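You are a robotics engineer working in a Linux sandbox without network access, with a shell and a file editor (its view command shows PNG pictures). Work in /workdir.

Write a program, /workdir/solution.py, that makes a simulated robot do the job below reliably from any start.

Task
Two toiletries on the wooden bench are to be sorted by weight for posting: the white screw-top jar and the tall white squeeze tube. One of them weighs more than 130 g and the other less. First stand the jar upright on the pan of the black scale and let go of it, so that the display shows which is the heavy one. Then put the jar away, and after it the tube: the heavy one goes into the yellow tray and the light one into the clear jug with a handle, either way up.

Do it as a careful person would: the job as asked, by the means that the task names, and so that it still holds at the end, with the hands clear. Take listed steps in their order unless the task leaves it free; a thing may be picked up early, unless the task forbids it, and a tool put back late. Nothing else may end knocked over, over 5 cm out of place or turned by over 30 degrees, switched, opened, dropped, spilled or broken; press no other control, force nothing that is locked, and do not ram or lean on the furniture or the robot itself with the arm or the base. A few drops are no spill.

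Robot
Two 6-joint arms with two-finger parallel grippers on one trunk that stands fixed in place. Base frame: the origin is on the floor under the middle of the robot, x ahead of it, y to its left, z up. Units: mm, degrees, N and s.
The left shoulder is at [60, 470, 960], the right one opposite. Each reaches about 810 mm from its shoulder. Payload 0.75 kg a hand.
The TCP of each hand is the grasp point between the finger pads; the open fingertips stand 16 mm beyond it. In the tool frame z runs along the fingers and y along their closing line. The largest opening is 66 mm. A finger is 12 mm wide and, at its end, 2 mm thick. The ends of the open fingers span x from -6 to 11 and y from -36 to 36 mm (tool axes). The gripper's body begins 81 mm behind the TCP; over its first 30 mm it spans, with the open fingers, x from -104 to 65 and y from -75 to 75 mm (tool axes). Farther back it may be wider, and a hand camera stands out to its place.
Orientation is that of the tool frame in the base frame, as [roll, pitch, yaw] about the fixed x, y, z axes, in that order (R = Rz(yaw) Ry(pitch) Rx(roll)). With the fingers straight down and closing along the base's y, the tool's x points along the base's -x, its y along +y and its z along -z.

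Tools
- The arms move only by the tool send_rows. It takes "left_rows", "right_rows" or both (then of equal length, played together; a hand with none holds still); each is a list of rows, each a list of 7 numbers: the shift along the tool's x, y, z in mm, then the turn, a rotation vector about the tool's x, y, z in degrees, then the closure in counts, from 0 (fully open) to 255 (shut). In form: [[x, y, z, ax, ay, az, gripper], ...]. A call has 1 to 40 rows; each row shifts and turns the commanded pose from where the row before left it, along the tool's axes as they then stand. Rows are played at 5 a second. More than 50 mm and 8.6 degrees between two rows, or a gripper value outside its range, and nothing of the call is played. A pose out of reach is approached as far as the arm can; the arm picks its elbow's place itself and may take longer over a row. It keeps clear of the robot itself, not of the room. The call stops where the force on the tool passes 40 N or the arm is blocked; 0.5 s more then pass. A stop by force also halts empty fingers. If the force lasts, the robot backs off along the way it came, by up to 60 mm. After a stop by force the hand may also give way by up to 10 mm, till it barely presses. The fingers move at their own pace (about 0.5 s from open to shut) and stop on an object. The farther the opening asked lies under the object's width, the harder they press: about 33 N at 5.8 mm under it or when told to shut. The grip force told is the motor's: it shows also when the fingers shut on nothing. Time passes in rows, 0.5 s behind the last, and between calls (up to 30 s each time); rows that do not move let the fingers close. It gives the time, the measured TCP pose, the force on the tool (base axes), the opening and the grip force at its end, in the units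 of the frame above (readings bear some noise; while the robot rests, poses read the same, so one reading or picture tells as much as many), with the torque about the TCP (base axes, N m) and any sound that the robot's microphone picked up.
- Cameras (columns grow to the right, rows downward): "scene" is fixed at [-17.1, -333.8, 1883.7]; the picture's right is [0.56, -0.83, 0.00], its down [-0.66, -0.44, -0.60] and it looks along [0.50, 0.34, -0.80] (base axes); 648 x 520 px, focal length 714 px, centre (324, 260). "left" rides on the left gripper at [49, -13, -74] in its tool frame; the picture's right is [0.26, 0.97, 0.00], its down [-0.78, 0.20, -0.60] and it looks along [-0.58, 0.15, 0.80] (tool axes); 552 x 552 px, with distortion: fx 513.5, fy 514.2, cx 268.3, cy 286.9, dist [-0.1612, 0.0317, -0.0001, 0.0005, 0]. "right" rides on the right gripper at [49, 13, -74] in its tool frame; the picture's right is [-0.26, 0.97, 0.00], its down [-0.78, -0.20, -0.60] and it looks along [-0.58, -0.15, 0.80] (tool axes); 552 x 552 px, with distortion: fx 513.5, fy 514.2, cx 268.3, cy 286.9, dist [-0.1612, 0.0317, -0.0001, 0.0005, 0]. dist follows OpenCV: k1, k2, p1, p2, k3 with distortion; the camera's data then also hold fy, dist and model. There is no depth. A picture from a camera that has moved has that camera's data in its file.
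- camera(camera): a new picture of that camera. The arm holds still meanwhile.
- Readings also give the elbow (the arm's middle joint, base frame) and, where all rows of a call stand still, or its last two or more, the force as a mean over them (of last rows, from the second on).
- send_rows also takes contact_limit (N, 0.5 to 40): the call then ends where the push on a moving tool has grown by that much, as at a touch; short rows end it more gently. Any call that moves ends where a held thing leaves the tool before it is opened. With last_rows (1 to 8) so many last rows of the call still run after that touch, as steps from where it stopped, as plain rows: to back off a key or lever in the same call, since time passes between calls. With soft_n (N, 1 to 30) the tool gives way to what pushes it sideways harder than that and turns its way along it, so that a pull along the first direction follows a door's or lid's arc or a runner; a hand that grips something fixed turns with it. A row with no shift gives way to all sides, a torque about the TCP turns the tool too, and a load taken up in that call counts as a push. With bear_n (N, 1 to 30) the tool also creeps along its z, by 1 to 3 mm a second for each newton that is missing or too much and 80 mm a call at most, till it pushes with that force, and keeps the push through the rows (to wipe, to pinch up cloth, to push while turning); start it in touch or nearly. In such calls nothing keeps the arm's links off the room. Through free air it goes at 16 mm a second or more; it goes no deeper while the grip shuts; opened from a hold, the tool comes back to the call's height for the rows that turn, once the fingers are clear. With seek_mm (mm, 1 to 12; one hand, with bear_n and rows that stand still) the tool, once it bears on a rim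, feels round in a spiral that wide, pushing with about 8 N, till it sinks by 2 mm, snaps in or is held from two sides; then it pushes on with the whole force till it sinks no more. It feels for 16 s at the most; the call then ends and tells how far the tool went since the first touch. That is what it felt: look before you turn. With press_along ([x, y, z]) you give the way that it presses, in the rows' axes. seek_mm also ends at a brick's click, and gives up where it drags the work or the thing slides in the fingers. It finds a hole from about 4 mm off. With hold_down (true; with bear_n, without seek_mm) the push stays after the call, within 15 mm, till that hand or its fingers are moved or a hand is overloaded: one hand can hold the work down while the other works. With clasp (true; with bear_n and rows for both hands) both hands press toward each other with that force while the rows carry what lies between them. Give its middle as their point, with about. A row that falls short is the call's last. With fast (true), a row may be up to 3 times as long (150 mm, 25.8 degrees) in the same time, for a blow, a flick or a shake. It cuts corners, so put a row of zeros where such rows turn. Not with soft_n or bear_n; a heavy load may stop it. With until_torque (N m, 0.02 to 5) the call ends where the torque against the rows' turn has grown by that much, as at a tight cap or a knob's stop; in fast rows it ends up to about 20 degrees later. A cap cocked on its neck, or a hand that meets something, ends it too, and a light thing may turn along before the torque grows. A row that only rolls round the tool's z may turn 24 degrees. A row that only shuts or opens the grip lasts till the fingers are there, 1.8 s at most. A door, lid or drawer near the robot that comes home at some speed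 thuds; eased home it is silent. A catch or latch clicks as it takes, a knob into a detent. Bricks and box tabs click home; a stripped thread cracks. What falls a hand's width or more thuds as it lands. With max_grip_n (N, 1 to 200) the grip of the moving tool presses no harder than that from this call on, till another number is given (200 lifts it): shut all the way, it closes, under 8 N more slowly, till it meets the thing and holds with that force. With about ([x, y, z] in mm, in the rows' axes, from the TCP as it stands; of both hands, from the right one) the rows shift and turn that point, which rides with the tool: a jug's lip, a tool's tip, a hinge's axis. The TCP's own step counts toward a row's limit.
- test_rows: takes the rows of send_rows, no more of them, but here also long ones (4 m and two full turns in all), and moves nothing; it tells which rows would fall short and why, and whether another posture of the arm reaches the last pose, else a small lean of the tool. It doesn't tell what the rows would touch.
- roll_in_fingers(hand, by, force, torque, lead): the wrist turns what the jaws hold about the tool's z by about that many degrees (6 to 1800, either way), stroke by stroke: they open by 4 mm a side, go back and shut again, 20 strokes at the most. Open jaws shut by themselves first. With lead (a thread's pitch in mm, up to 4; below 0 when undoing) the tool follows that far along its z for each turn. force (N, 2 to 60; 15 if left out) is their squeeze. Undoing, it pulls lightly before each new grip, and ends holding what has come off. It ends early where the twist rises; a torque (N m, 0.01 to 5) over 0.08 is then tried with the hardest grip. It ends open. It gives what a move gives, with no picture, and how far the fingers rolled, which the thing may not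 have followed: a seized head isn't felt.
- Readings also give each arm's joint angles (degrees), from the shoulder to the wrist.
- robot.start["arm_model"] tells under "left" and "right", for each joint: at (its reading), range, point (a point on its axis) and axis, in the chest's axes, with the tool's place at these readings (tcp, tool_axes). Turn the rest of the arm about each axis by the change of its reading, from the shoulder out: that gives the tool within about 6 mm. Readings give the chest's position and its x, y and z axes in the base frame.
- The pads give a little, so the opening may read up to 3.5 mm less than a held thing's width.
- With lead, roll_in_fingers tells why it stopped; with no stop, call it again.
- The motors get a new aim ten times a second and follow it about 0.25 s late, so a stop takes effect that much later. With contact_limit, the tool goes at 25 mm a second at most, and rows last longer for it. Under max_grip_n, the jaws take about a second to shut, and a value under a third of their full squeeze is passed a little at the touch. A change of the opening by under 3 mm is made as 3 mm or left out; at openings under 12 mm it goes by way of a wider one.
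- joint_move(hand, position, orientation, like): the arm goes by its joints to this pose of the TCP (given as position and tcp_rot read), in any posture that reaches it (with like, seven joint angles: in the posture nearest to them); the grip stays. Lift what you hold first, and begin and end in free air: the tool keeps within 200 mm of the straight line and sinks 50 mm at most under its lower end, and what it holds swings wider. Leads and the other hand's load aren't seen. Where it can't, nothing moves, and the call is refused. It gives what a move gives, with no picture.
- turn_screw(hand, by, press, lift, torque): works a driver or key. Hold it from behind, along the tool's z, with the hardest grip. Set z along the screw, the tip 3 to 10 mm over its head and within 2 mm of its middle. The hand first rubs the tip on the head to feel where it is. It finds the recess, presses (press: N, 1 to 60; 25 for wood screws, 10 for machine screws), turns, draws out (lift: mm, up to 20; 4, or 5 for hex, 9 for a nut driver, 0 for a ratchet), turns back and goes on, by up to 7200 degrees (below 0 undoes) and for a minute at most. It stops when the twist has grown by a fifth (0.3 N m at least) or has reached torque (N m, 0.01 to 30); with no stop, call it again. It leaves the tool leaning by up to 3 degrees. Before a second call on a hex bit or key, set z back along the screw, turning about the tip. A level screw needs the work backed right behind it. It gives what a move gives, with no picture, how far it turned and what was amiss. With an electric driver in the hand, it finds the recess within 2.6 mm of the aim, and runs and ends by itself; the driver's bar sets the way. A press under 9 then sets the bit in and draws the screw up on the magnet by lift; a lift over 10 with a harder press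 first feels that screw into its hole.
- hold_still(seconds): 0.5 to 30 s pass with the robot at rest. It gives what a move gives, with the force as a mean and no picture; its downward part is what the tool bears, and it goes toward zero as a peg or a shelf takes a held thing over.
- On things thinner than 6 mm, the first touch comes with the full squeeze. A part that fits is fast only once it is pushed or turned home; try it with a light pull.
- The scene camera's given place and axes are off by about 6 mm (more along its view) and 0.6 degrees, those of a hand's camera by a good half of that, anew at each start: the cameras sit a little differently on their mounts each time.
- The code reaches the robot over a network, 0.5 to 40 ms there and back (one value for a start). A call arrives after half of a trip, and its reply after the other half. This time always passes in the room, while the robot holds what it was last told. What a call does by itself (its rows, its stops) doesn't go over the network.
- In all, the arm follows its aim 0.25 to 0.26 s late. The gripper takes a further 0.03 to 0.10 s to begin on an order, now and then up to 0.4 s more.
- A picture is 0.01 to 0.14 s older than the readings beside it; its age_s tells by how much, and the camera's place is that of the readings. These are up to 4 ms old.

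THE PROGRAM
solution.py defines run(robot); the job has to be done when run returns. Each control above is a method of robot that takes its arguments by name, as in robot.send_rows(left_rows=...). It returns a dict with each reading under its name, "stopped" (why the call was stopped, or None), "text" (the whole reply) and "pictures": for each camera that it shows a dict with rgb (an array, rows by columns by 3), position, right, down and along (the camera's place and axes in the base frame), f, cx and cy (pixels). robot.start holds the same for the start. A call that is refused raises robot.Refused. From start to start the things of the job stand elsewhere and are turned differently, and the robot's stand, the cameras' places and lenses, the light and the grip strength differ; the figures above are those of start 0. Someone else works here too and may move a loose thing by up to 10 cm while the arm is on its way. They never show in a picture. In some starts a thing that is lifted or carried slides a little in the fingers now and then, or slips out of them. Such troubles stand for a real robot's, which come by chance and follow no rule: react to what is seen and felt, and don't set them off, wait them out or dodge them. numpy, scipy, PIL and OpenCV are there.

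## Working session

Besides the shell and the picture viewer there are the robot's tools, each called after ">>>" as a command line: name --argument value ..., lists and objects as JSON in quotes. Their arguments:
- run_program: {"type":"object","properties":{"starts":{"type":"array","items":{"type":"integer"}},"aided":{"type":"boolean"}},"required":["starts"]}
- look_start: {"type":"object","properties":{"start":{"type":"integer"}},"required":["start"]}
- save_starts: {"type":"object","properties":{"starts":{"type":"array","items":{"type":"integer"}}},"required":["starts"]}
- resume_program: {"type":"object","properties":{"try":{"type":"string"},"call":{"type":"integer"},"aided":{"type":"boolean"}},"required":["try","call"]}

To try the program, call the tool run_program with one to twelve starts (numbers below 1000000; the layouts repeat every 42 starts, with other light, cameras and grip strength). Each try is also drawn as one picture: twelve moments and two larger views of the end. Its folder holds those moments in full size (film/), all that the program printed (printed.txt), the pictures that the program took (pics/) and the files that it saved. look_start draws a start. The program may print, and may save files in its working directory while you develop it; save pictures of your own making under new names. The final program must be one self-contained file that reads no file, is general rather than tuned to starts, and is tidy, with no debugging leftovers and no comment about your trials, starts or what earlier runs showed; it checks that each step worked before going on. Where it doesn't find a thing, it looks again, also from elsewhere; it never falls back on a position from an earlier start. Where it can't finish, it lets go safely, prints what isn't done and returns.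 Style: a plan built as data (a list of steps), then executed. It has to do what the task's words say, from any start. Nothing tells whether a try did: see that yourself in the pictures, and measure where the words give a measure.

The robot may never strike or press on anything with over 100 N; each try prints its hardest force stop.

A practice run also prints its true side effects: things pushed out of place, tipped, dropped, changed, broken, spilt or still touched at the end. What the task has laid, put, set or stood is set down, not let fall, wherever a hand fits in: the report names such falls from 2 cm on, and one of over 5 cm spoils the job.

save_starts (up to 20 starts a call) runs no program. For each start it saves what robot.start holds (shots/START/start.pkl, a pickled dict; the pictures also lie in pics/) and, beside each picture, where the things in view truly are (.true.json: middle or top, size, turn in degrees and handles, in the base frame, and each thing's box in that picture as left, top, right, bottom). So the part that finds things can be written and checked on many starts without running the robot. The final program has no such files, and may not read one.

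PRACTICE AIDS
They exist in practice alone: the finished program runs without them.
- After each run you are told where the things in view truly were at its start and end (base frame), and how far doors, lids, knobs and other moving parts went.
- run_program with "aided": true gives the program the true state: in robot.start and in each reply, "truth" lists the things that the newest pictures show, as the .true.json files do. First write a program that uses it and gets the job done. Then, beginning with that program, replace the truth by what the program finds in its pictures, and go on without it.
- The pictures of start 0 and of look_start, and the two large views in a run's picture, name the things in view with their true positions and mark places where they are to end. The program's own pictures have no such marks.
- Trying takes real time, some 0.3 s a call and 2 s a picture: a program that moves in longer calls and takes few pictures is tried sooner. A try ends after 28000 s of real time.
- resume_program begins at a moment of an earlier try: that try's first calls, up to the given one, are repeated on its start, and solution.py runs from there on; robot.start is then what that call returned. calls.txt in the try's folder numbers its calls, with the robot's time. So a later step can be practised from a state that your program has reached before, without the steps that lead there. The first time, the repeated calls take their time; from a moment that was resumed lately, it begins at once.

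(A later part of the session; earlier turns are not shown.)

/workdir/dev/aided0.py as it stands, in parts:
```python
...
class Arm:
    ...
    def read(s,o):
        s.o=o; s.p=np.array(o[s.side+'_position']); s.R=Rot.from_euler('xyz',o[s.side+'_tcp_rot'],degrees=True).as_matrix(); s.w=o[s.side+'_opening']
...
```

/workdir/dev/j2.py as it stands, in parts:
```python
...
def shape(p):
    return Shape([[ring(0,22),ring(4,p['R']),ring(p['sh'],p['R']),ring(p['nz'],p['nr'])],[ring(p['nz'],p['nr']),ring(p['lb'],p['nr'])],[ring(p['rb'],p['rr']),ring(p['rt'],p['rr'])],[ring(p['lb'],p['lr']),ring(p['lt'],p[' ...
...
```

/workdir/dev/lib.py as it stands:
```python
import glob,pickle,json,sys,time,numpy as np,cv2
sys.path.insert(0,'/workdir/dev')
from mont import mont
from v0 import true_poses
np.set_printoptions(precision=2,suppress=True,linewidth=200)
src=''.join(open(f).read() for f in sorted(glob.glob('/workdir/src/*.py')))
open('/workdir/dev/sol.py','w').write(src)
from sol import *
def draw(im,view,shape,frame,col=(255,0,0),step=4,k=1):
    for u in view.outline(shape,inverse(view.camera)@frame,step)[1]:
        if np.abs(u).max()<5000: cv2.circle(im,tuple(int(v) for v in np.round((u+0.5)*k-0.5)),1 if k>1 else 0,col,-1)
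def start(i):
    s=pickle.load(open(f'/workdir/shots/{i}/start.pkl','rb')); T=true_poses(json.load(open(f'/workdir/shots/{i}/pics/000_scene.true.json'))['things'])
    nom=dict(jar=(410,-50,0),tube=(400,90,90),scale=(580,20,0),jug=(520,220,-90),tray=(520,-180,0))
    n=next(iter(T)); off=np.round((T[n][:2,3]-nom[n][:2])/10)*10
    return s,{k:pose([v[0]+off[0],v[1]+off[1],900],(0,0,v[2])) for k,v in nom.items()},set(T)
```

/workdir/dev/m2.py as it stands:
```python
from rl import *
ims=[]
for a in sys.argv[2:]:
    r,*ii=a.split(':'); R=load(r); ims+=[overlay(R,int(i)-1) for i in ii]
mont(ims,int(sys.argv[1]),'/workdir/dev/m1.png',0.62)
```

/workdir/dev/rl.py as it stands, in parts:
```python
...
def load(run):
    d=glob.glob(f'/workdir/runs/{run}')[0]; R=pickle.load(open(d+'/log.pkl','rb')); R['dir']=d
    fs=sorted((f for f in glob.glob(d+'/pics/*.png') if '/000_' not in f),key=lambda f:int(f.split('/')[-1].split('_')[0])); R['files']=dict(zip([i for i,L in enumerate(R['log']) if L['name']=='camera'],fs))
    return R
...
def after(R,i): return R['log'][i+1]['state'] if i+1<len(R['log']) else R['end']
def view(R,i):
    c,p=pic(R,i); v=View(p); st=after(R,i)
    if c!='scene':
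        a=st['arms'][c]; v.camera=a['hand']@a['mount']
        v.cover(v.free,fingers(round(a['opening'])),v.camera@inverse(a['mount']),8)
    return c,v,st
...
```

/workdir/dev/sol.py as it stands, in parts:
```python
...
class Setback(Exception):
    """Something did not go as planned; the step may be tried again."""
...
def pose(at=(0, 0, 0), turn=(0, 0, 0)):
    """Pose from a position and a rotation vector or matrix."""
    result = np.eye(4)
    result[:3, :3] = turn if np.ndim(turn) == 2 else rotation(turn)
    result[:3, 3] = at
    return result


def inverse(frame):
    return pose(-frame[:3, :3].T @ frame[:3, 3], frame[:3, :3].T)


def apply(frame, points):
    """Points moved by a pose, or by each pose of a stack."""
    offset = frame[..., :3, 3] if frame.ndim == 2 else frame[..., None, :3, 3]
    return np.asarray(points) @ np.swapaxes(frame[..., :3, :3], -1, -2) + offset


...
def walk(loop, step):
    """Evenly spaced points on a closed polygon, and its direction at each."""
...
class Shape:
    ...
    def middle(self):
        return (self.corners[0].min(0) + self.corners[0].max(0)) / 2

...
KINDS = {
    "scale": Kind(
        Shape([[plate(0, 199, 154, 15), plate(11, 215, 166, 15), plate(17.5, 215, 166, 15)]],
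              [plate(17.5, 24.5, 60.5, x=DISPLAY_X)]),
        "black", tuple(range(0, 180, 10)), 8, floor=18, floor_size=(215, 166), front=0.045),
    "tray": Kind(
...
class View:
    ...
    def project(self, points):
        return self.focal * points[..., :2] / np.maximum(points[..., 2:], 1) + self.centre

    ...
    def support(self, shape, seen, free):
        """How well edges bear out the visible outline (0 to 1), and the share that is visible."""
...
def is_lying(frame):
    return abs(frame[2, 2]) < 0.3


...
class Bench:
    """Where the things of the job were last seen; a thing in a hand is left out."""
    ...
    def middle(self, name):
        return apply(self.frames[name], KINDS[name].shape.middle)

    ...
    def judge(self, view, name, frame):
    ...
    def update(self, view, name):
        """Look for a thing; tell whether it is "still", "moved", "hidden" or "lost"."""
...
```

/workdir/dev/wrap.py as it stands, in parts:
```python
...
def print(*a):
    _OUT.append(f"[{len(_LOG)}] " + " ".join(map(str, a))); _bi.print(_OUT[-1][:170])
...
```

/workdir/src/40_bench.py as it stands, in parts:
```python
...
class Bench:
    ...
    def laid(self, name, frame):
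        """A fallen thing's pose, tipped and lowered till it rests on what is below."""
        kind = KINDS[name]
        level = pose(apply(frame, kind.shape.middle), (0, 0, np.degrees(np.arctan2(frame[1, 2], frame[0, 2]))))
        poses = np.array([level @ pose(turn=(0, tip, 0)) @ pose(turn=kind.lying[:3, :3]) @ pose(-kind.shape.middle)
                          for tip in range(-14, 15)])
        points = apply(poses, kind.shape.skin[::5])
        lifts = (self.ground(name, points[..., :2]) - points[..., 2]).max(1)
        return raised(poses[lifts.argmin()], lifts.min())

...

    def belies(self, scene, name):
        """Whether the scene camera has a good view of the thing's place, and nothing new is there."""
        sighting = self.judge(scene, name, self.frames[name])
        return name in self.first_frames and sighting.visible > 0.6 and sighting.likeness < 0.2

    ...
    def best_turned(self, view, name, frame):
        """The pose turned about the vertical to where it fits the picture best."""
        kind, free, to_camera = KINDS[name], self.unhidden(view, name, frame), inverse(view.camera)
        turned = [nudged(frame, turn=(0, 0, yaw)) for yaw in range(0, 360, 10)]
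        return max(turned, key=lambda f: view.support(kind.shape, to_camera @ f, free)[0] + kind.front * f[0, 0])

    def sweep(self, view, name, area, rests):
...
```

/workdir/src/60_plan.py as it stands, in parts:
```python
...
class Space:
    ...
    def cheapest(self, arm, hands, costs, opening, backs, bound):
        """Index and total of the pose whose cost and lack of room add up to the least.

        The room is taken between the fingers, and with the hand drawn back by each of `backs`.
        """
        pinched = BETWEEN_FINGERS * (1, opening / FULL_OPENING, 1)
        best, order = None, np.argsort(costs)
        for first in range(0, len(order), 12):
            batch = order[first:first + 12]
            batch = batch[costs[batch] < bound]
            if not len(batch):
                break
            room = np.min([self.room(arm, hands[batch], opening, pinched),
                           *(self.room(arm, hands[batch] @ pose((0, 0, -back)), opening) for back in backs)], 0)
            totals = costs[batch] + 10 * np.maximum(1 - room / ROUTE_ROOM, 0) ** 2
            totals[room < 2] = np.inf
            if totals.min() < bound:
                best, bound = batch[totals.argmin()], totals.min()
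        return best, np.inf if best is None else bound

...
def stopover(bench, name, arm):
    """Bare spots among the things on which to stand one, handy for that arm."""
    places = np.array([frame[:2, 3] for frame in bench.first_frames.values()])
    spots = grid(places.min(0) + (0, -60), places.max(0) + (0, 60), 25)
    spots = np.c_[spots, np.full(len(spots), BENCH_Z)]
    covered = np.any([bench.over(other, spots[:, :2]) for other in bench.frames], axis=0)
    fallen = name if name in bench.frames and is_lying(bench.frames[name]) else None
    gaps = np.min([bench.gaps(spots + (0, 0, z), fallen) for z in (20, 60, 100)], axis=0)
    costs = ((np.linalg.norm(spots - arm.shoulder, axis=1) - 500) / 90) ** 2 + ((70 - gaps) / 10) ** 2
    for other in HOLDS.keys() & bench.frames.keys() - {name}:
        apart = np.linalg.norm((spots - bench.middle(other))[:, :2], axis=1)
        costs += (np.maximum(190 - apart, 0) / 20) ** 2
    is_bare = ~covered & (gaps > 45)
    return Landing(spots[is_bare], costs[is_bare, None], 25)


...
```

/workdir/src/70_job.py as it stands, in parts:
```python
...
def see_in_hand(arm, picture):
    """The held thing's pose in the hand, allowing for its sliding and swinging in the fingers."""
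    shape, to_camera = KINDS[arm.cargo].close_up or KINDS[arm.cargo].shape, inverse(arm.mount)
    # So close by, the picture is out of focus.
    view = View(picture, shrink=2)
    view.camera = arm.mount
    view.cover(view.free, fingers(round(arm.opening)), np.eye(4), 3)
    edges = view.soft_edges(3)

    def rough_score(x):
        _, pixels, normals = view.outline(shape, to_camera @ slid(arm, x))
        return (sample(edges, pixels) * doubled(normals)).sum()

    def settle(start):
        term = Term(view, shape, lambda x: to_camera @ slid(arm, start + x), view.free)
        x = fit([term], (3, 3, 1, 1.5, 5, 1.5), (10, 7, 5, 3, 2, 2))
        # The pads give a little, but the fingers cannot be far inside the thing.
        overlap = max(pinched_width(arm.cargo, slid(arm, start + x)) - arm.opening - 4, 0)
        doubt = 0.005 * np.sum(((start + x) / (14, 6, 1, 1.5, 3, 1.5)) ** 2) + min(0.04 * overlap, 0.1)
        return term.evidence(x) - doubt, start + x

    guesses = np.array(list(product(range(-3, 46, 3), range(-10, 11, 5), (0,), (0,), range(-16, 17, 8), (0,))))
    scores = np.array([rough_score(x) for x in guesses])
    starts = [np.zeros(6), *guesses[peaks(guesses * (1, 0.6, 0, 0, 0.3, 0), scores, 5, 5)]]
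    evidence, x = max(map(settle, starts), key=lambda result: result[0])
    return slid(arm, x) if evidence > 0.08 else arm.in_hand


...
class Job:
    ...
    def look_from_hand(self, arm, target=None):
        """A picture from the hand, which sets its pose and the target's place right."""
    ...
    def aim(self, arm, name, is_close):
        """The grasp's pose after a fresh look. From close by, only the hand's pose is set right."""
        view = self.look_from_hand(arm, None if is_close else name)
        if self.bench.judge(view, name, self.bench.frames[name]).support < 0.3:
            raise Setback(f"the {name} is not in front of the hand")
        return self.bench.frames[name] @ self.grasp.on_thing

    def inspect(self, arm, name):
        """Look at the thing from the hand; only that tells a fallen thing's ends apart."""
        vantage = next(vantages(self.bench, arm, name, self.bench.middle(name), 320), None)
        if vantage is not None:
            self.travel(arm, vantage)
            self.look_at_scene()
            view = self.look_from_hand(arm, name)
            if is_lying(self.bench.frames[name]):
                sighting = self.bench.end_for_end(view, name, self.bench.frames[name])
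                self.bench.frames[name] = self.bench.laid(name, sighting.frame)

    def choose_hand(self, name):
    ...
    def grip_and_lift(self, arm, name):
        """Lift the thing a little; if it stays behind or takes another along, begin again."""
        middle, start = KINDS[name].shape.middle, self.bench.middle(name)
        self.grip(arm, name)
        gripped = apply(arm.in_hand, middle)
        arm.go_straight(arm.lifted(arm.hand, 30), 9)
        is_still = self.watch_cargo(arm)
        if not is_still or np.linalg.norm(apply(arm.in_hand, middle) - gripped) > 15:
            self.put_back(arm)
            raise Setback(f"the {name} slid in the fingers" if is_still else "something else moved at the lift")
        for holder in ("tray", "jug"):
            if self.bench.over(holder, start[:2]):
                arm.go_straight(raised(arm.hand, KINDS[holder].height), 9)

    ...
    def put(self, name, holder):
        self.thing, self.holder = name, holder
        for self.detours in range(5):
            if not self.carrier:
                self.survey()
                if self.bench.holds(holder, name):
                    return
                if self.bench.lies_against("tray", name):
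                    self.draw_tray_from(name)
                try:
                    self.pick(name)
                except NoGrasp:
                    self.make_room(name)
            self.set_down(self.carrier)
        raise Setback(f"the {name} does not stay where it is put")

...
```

View /workdir/dev/m1.png

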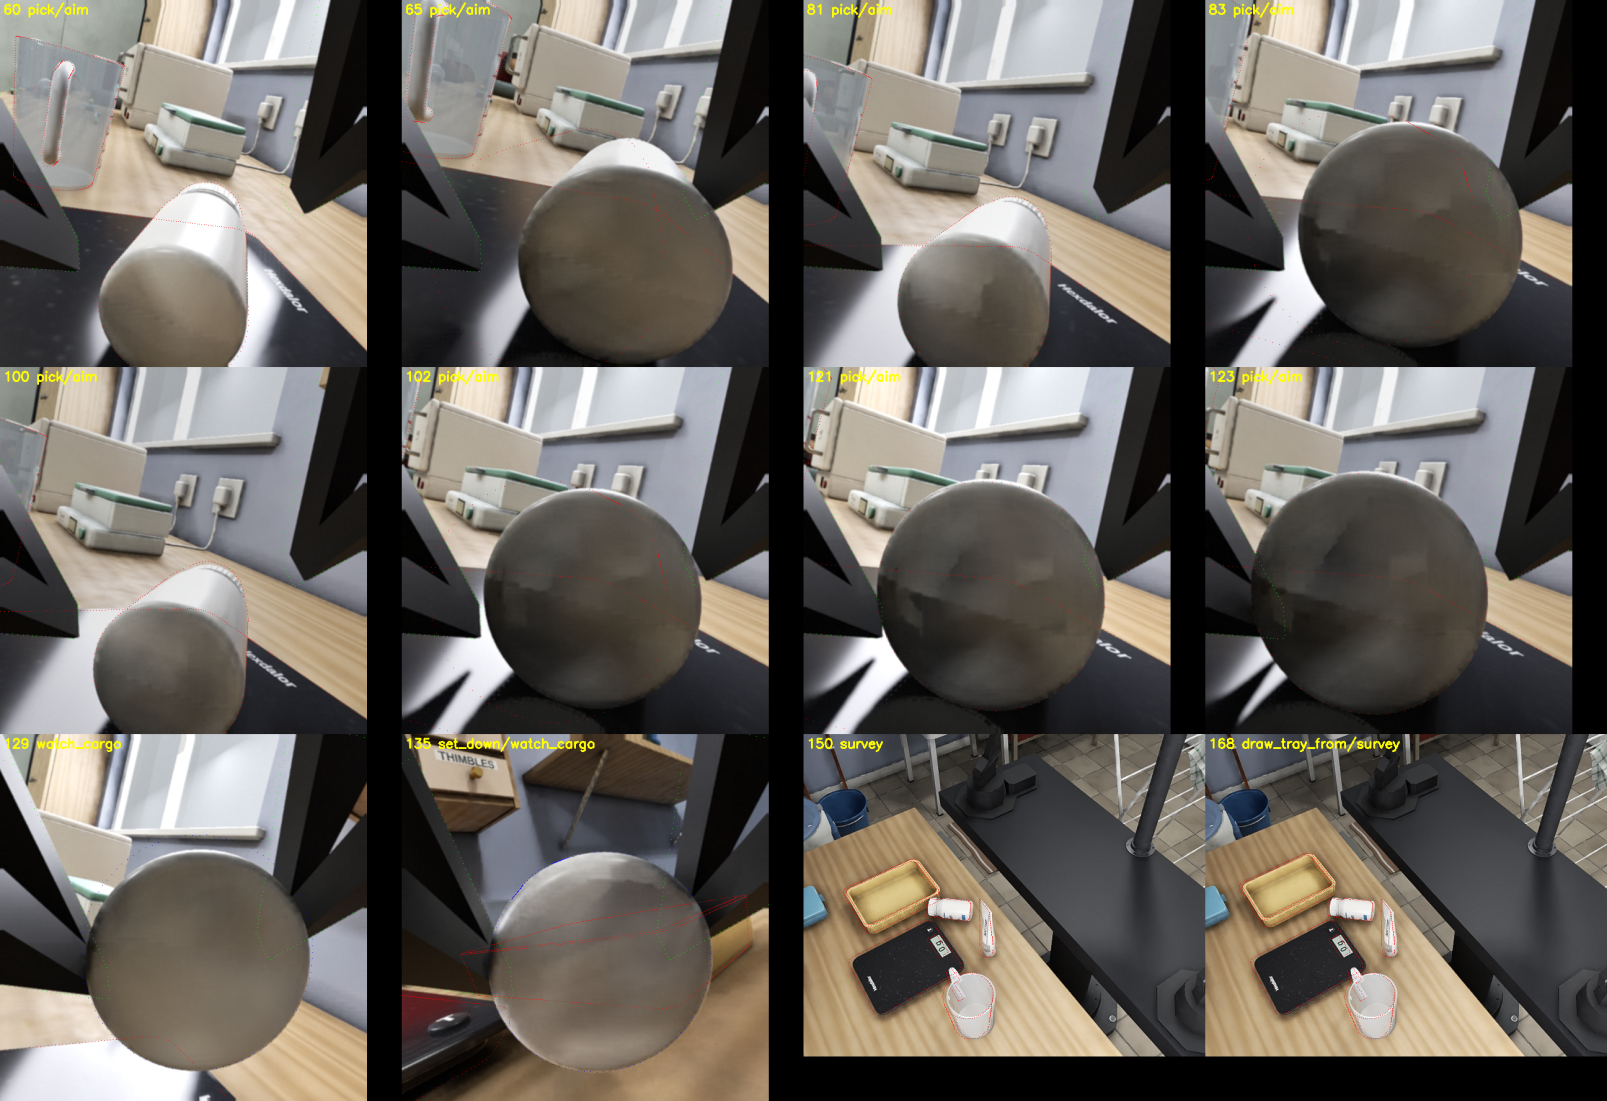

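```bash
cd /workdir/dev; python3 m2.py 3 021_start52:70:73:76
```

```text
(no output)
```

View /workdir/dev/m1.png

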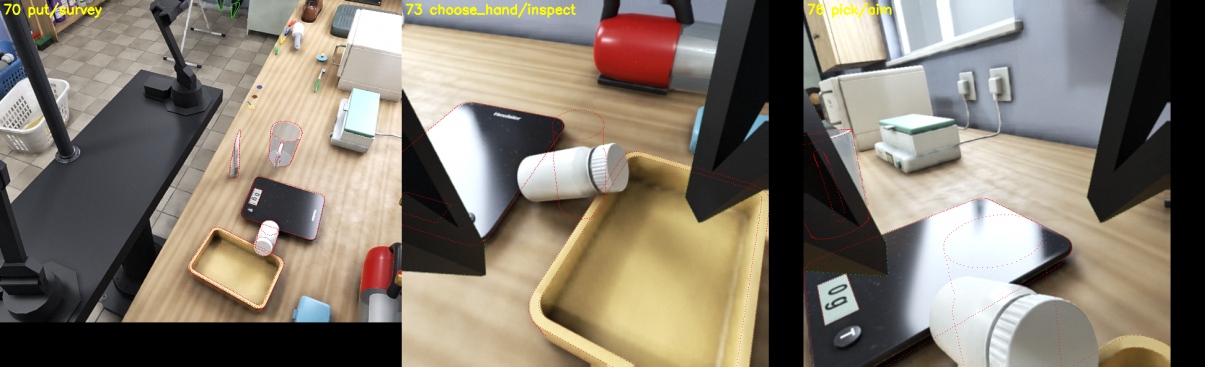

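```bash
cd /workdir/dev; cat > t9.py <<'E'
from rl import *
R=load('021_start52')
for i in (73,81):
    c,v,st=view(R,i-1); b=Bench(); b.frames=dict(st['frames']); b.first_frames=after(R,2)['frames']
    print(b.judge(v,'jar',b.frames['jar']).support, b.middle('jar'))
    t=time.time(); print(b.update(v,'jar'),b.middle('jar'),b.frames['jar'][:3,2],b.judge(v,'jar',b.frames['jar']),time.time()-t)
for L in R['log'][69:74]:
    for x in L['reply'].get('truth',[]):
        if x['name']=='vitamin jar': print(x)
E
python3 t9.py 2>&1 | grep -v '^ '; cat > g5.py <<'E'
from rl import *
rows=[]
for pat in sys.argv[1:]:
  for d in sorted(glob.glob(f'/workdir/runs/{pat}*')):
    try: R=load(d.split('/')[-1])
    except Exception as e: continue
    for i,L in enumerate(R['log']):
        if L['name']=='camera' and 'inspect' in L['where'] and L['args']['camera']!='scene':
            c,v,st=view(R,i); b=Bench(); b.frames=st['frames']
            n=min((n for n in ('jar','tube') if n in b.frames),key=lambda n:np.linalg.norm(v.project(apply(inverse(v.camera),b.middle(n)))-v.centre))
            s=b.judge(v,n,b.frames[n]); rows.append((round(s.support,2),round(s.visible,2),n,is_lying(b.frames[n]),d.split('/')[-1],i+1))
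rows.sort(); print(len(rows)); [print(*r) for r in rows[:16]]
E
python3 g5.py 019 020 021 022 023 024 025
```

```text
-0.06098389818305086 [ 564.98 -123.71  941.5 ]
lost [ 564.98 -123.71  941.5 ] [0. 0. 1.] Sighting(frame=array([[   0.15,    0.99,    0.  ,  564.98],
-0.0412621125914493 [ 564.98 -123.71  941.5 ]
lost [ 564.98 -123.71  941.5 ] [0. 0. 1.] Sighting(frame=array([[   0.15,    0.99,    0.  ,  564.98],
{'name': 'vitamin jar', 'centre': [564.0, -118.0, 943.0], 'size': [50.0, 50.0, 103.0], 'yaw': 35.0, 'tilt': 65, 'foot_top_z': [890.0, 996.0]}
{'name': 'vitamin jar', 'centre': [564.0, -118.0, 943.0], 'size': [50.0, 50.0, 103.0], 'yaw': 35.0, 'tilt': 65, 'foot_top_z': [890.0, 996.0]}
{'name': 'vitamin jar', 'centre': [564.0, -118.0, 943.0], 'size': [50.0, 50.0, 103.0], 'yaw': 35.0, 'tilt': 65, 'foot_top_z': [890.0, 996.0]}
{'name': 'vitamin jar', 'centre': [564.0, -118.0, 943.0], 'size': [50.0, 50.0, 103.0], 'yaw': 35.0, 'tilt': 65, 'foot_top_z': [890.0, 996.0]}
{'name': 'vitamin jar', 'centre': [564.0, -118.0, 943.0], 'size': [50.0, 50.0, 103.0], 'yaw': 35.0, 'tilt': 65, 'foot_top_z': [890.0, 996.0]}
124
-0.06 1.0 jar False 021_start52 73
-0.05 1.0 jar False 021_start52 97
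-0.05 1.0 jar False 021_start52 121
-0.04 1.0 jar False 021_start52 81
-0.04 1.0 jar False 021_start52 89
-0.04 1.0 jar False 021_start52 105
-0.04 1.0 jar False 021_start52 113
0.61 1.0 jar False 024_start22 32
0.62 1.0 jar False 021_start54 7
0.62 1.0 jar False 022_start102 7
0.62 1.0 jar False 022_start108 7
0.62 1.0 jar False 024_start22 7
0.63 1.0 jar False 022_start106 7
0.63 1.0 jar False 022_start107 7
0.63 1.0 jar False 022_start108 33
0.63 1.0 jar False 022_start110 7
```

```bash
cd /workdir; python3 - <<'E'
def sub(f,a,b):
    s=open('src/'+f).read(); assert s.count(a)==1,(f,a,s.count(a)); open('src/'+f,'w').write(s.replace(a,b))
sub('40_bench.py','''    def belies(self, scene, name):
''','''    def shows(self, view, name):
        """Whether the picture bears out the thing's noted pose."""
        return self.judge(view, name, self.frames[name]).support > 0.3

    def belies(self, scene, name):
''')
sub('70_job.py','''        view = self.look_from_hand(arm, None if is_close else name)
        if self.bench.judge(view, name, self.bench.frames[name]).support < 0.3:
            raise Setback(f"the {name} is not in front of the hand")
''','''        view = self.look_from_hand(arm, None if is_close else name)
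        # The end of a fallen thing may be too near the lens to be made out.
        is_blurred = is_close and is_lying(self.bench.frames[name])
        if not is_blurred and not self.bench.shows(view, name):
            raise Setback(f"the {name} is not in front of the hand")
''')
sub('70_job.py','''            view = self.look_from_hand(arm, name)
            if is_lying(self.bench.frames[name]):
''','''            view = self.look_from_hand(arm, name)
            if not self.bench.shows(view, name):
                self.bench.update(view, name)
            if is_lying(self.bench.frames[name]):
''')
sub('70_job.py','''        for self.detours in range(5):
            if not self.carrier:
''','''        for detours in range(5):
            self.detours = detours
            if not self.carrier:
''')
sub('60_plan.py','''    fallen = name if name in bench.frames and is_lying(bench.frames[name]) else None
    gaps = np.min([bench.gaps(spots + (0, 0, z), fallen) for z in (20, 60, 100)], axis=0)
''','''    is_fallen = name in bench.frames and is_lying(bench.frames[name])
    gaps = np.min([bench.gaps(spots + (0, 0, z), name if is_fallen else None) for z in (20, 60, 100)], axis=0)
''')
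E
cat src/*.py > /tmp/s.py; awk '{ if (length($0)>110) print FILENAME": "FNR": "length($0) }' src/*.py; python3 -m pyflakes /tmp/s.py 2>&1 | head; python3 - <<'E'
import ast,re
s=open('/tmp/s.py').read(); t=ast.parse(s)
names=set()
for n in ast.walk(t):
    if isinstance(n,(ast.FunctionDef,ast.ClassDef)): names.add(n.name)
    if isinstance(n,ast.Name) and isinstance(n.ctx,ast.Store): names.add(n.id)
    if isinstance(n,ast.Attribute) and isinstance(n.ctx,ast.Store): names.add(n.attr)
    if isinstance(n,ast.alias): names.add(n.asname or n.name)
print([n for n in names if len(re.findall(r'\b'+re.escape(n)+r'\b',s))<2])
E
```

```text
src/40_bench.py: 81: 111
src/40_bench.py: 82: 115
src/40_bench.py: 161: 113
src/60_plan.py: 99: 112
src/70_job.py: 99: 111
src/70_job.py: 313: 112
python3.13: No module named pyflakes
['run']
```

```bash
cd /workdir; python3 - <<'E'
def sub(f,a,b):
    s=open('src/'+f).read(); assert s.count(a)==1,(f,a,s.count(a)); open('src/'+f,'w').write(s.replace(a,b))
sub('40_bench.py','''        kind = KINDS[name]
        level = pose(apply(frame, kind.shape.middle), (0, 0, np.degrees(np.arctan2(frame[1, 2], frame[0, 2]))))
        poses = np.array([level @ pose(turn=(0, tip, 0)) @ pose(turn=kind.lying[:3, :3]) @ pose(-kind.shape.middle)
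                          for tip in range(-14, 15)])
''','''        kind, heading = KINDS[name], np.degrees(np.arctan2(frame[1, 2], frame[0, 2]))
        level = pose(apply(frame, kind.shape.middle), (0, 0, heading))
        centred = pose(turn=kind.lying[:3, :3]) @ pose(-kind.shape.middle)
        poses = np.array([level @ pose(turn=(0, tip, 0)) @ centred for tip in range(-14, 15)])
''')
sub('40_bench.py','''        return max(turned, key=lambda f: view.support(kind.shape, to_camera @ f, free)[0] + kind.front * f[0, 0])
''','''        scores = [view.support(kind.shape, to_camera @ f, free)[0] + kind.front * f[0, 0] for f in turned]
        return turned[np.argmax(scores)]
''')
sub('60_plan.py','''            room = np.min([self.room(arm, hands[batch], opening, pinched),
                           *(self.room(arm, hands[batch] @ pose((0, 0, -back)), opening) for back in backs)], 0)
''','''            behind = [self.room(arm, hands[batch] @ pose((0, 0, -back)), opening) for back in backs]
            room = np.min([self.room(arm, hands[batch], opening, pinched), *behind], axis=0)
''')
sub('70_job.py','''    guesses = np.array(list(product(range(-3, 46, 3), range(-10, 11, 5), (0,), (0,), range(-16, 17, 8), (0,))))
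''','''    guesses = np.array([(down, across, 0, 0, swing, 0) for down, across, swing
                        in product(range(-3, 46, 3), range(-10, 11, 5), range(-16, 17, 8))])
''')
sub('70_job.py','''            raise Setback(f"the {name} slid in the fingers" if is_still else "something else moved at the lift")
''','''            raise Setback(f"the {name} slid in the fingers" if is_still else "something else moved too")
''')
E
awk '{ if (length($0)>110) print FILENAME": "FNR": "length($0) }' src/*.py; dev/build.sh
```

```text
1924 solution.py
```

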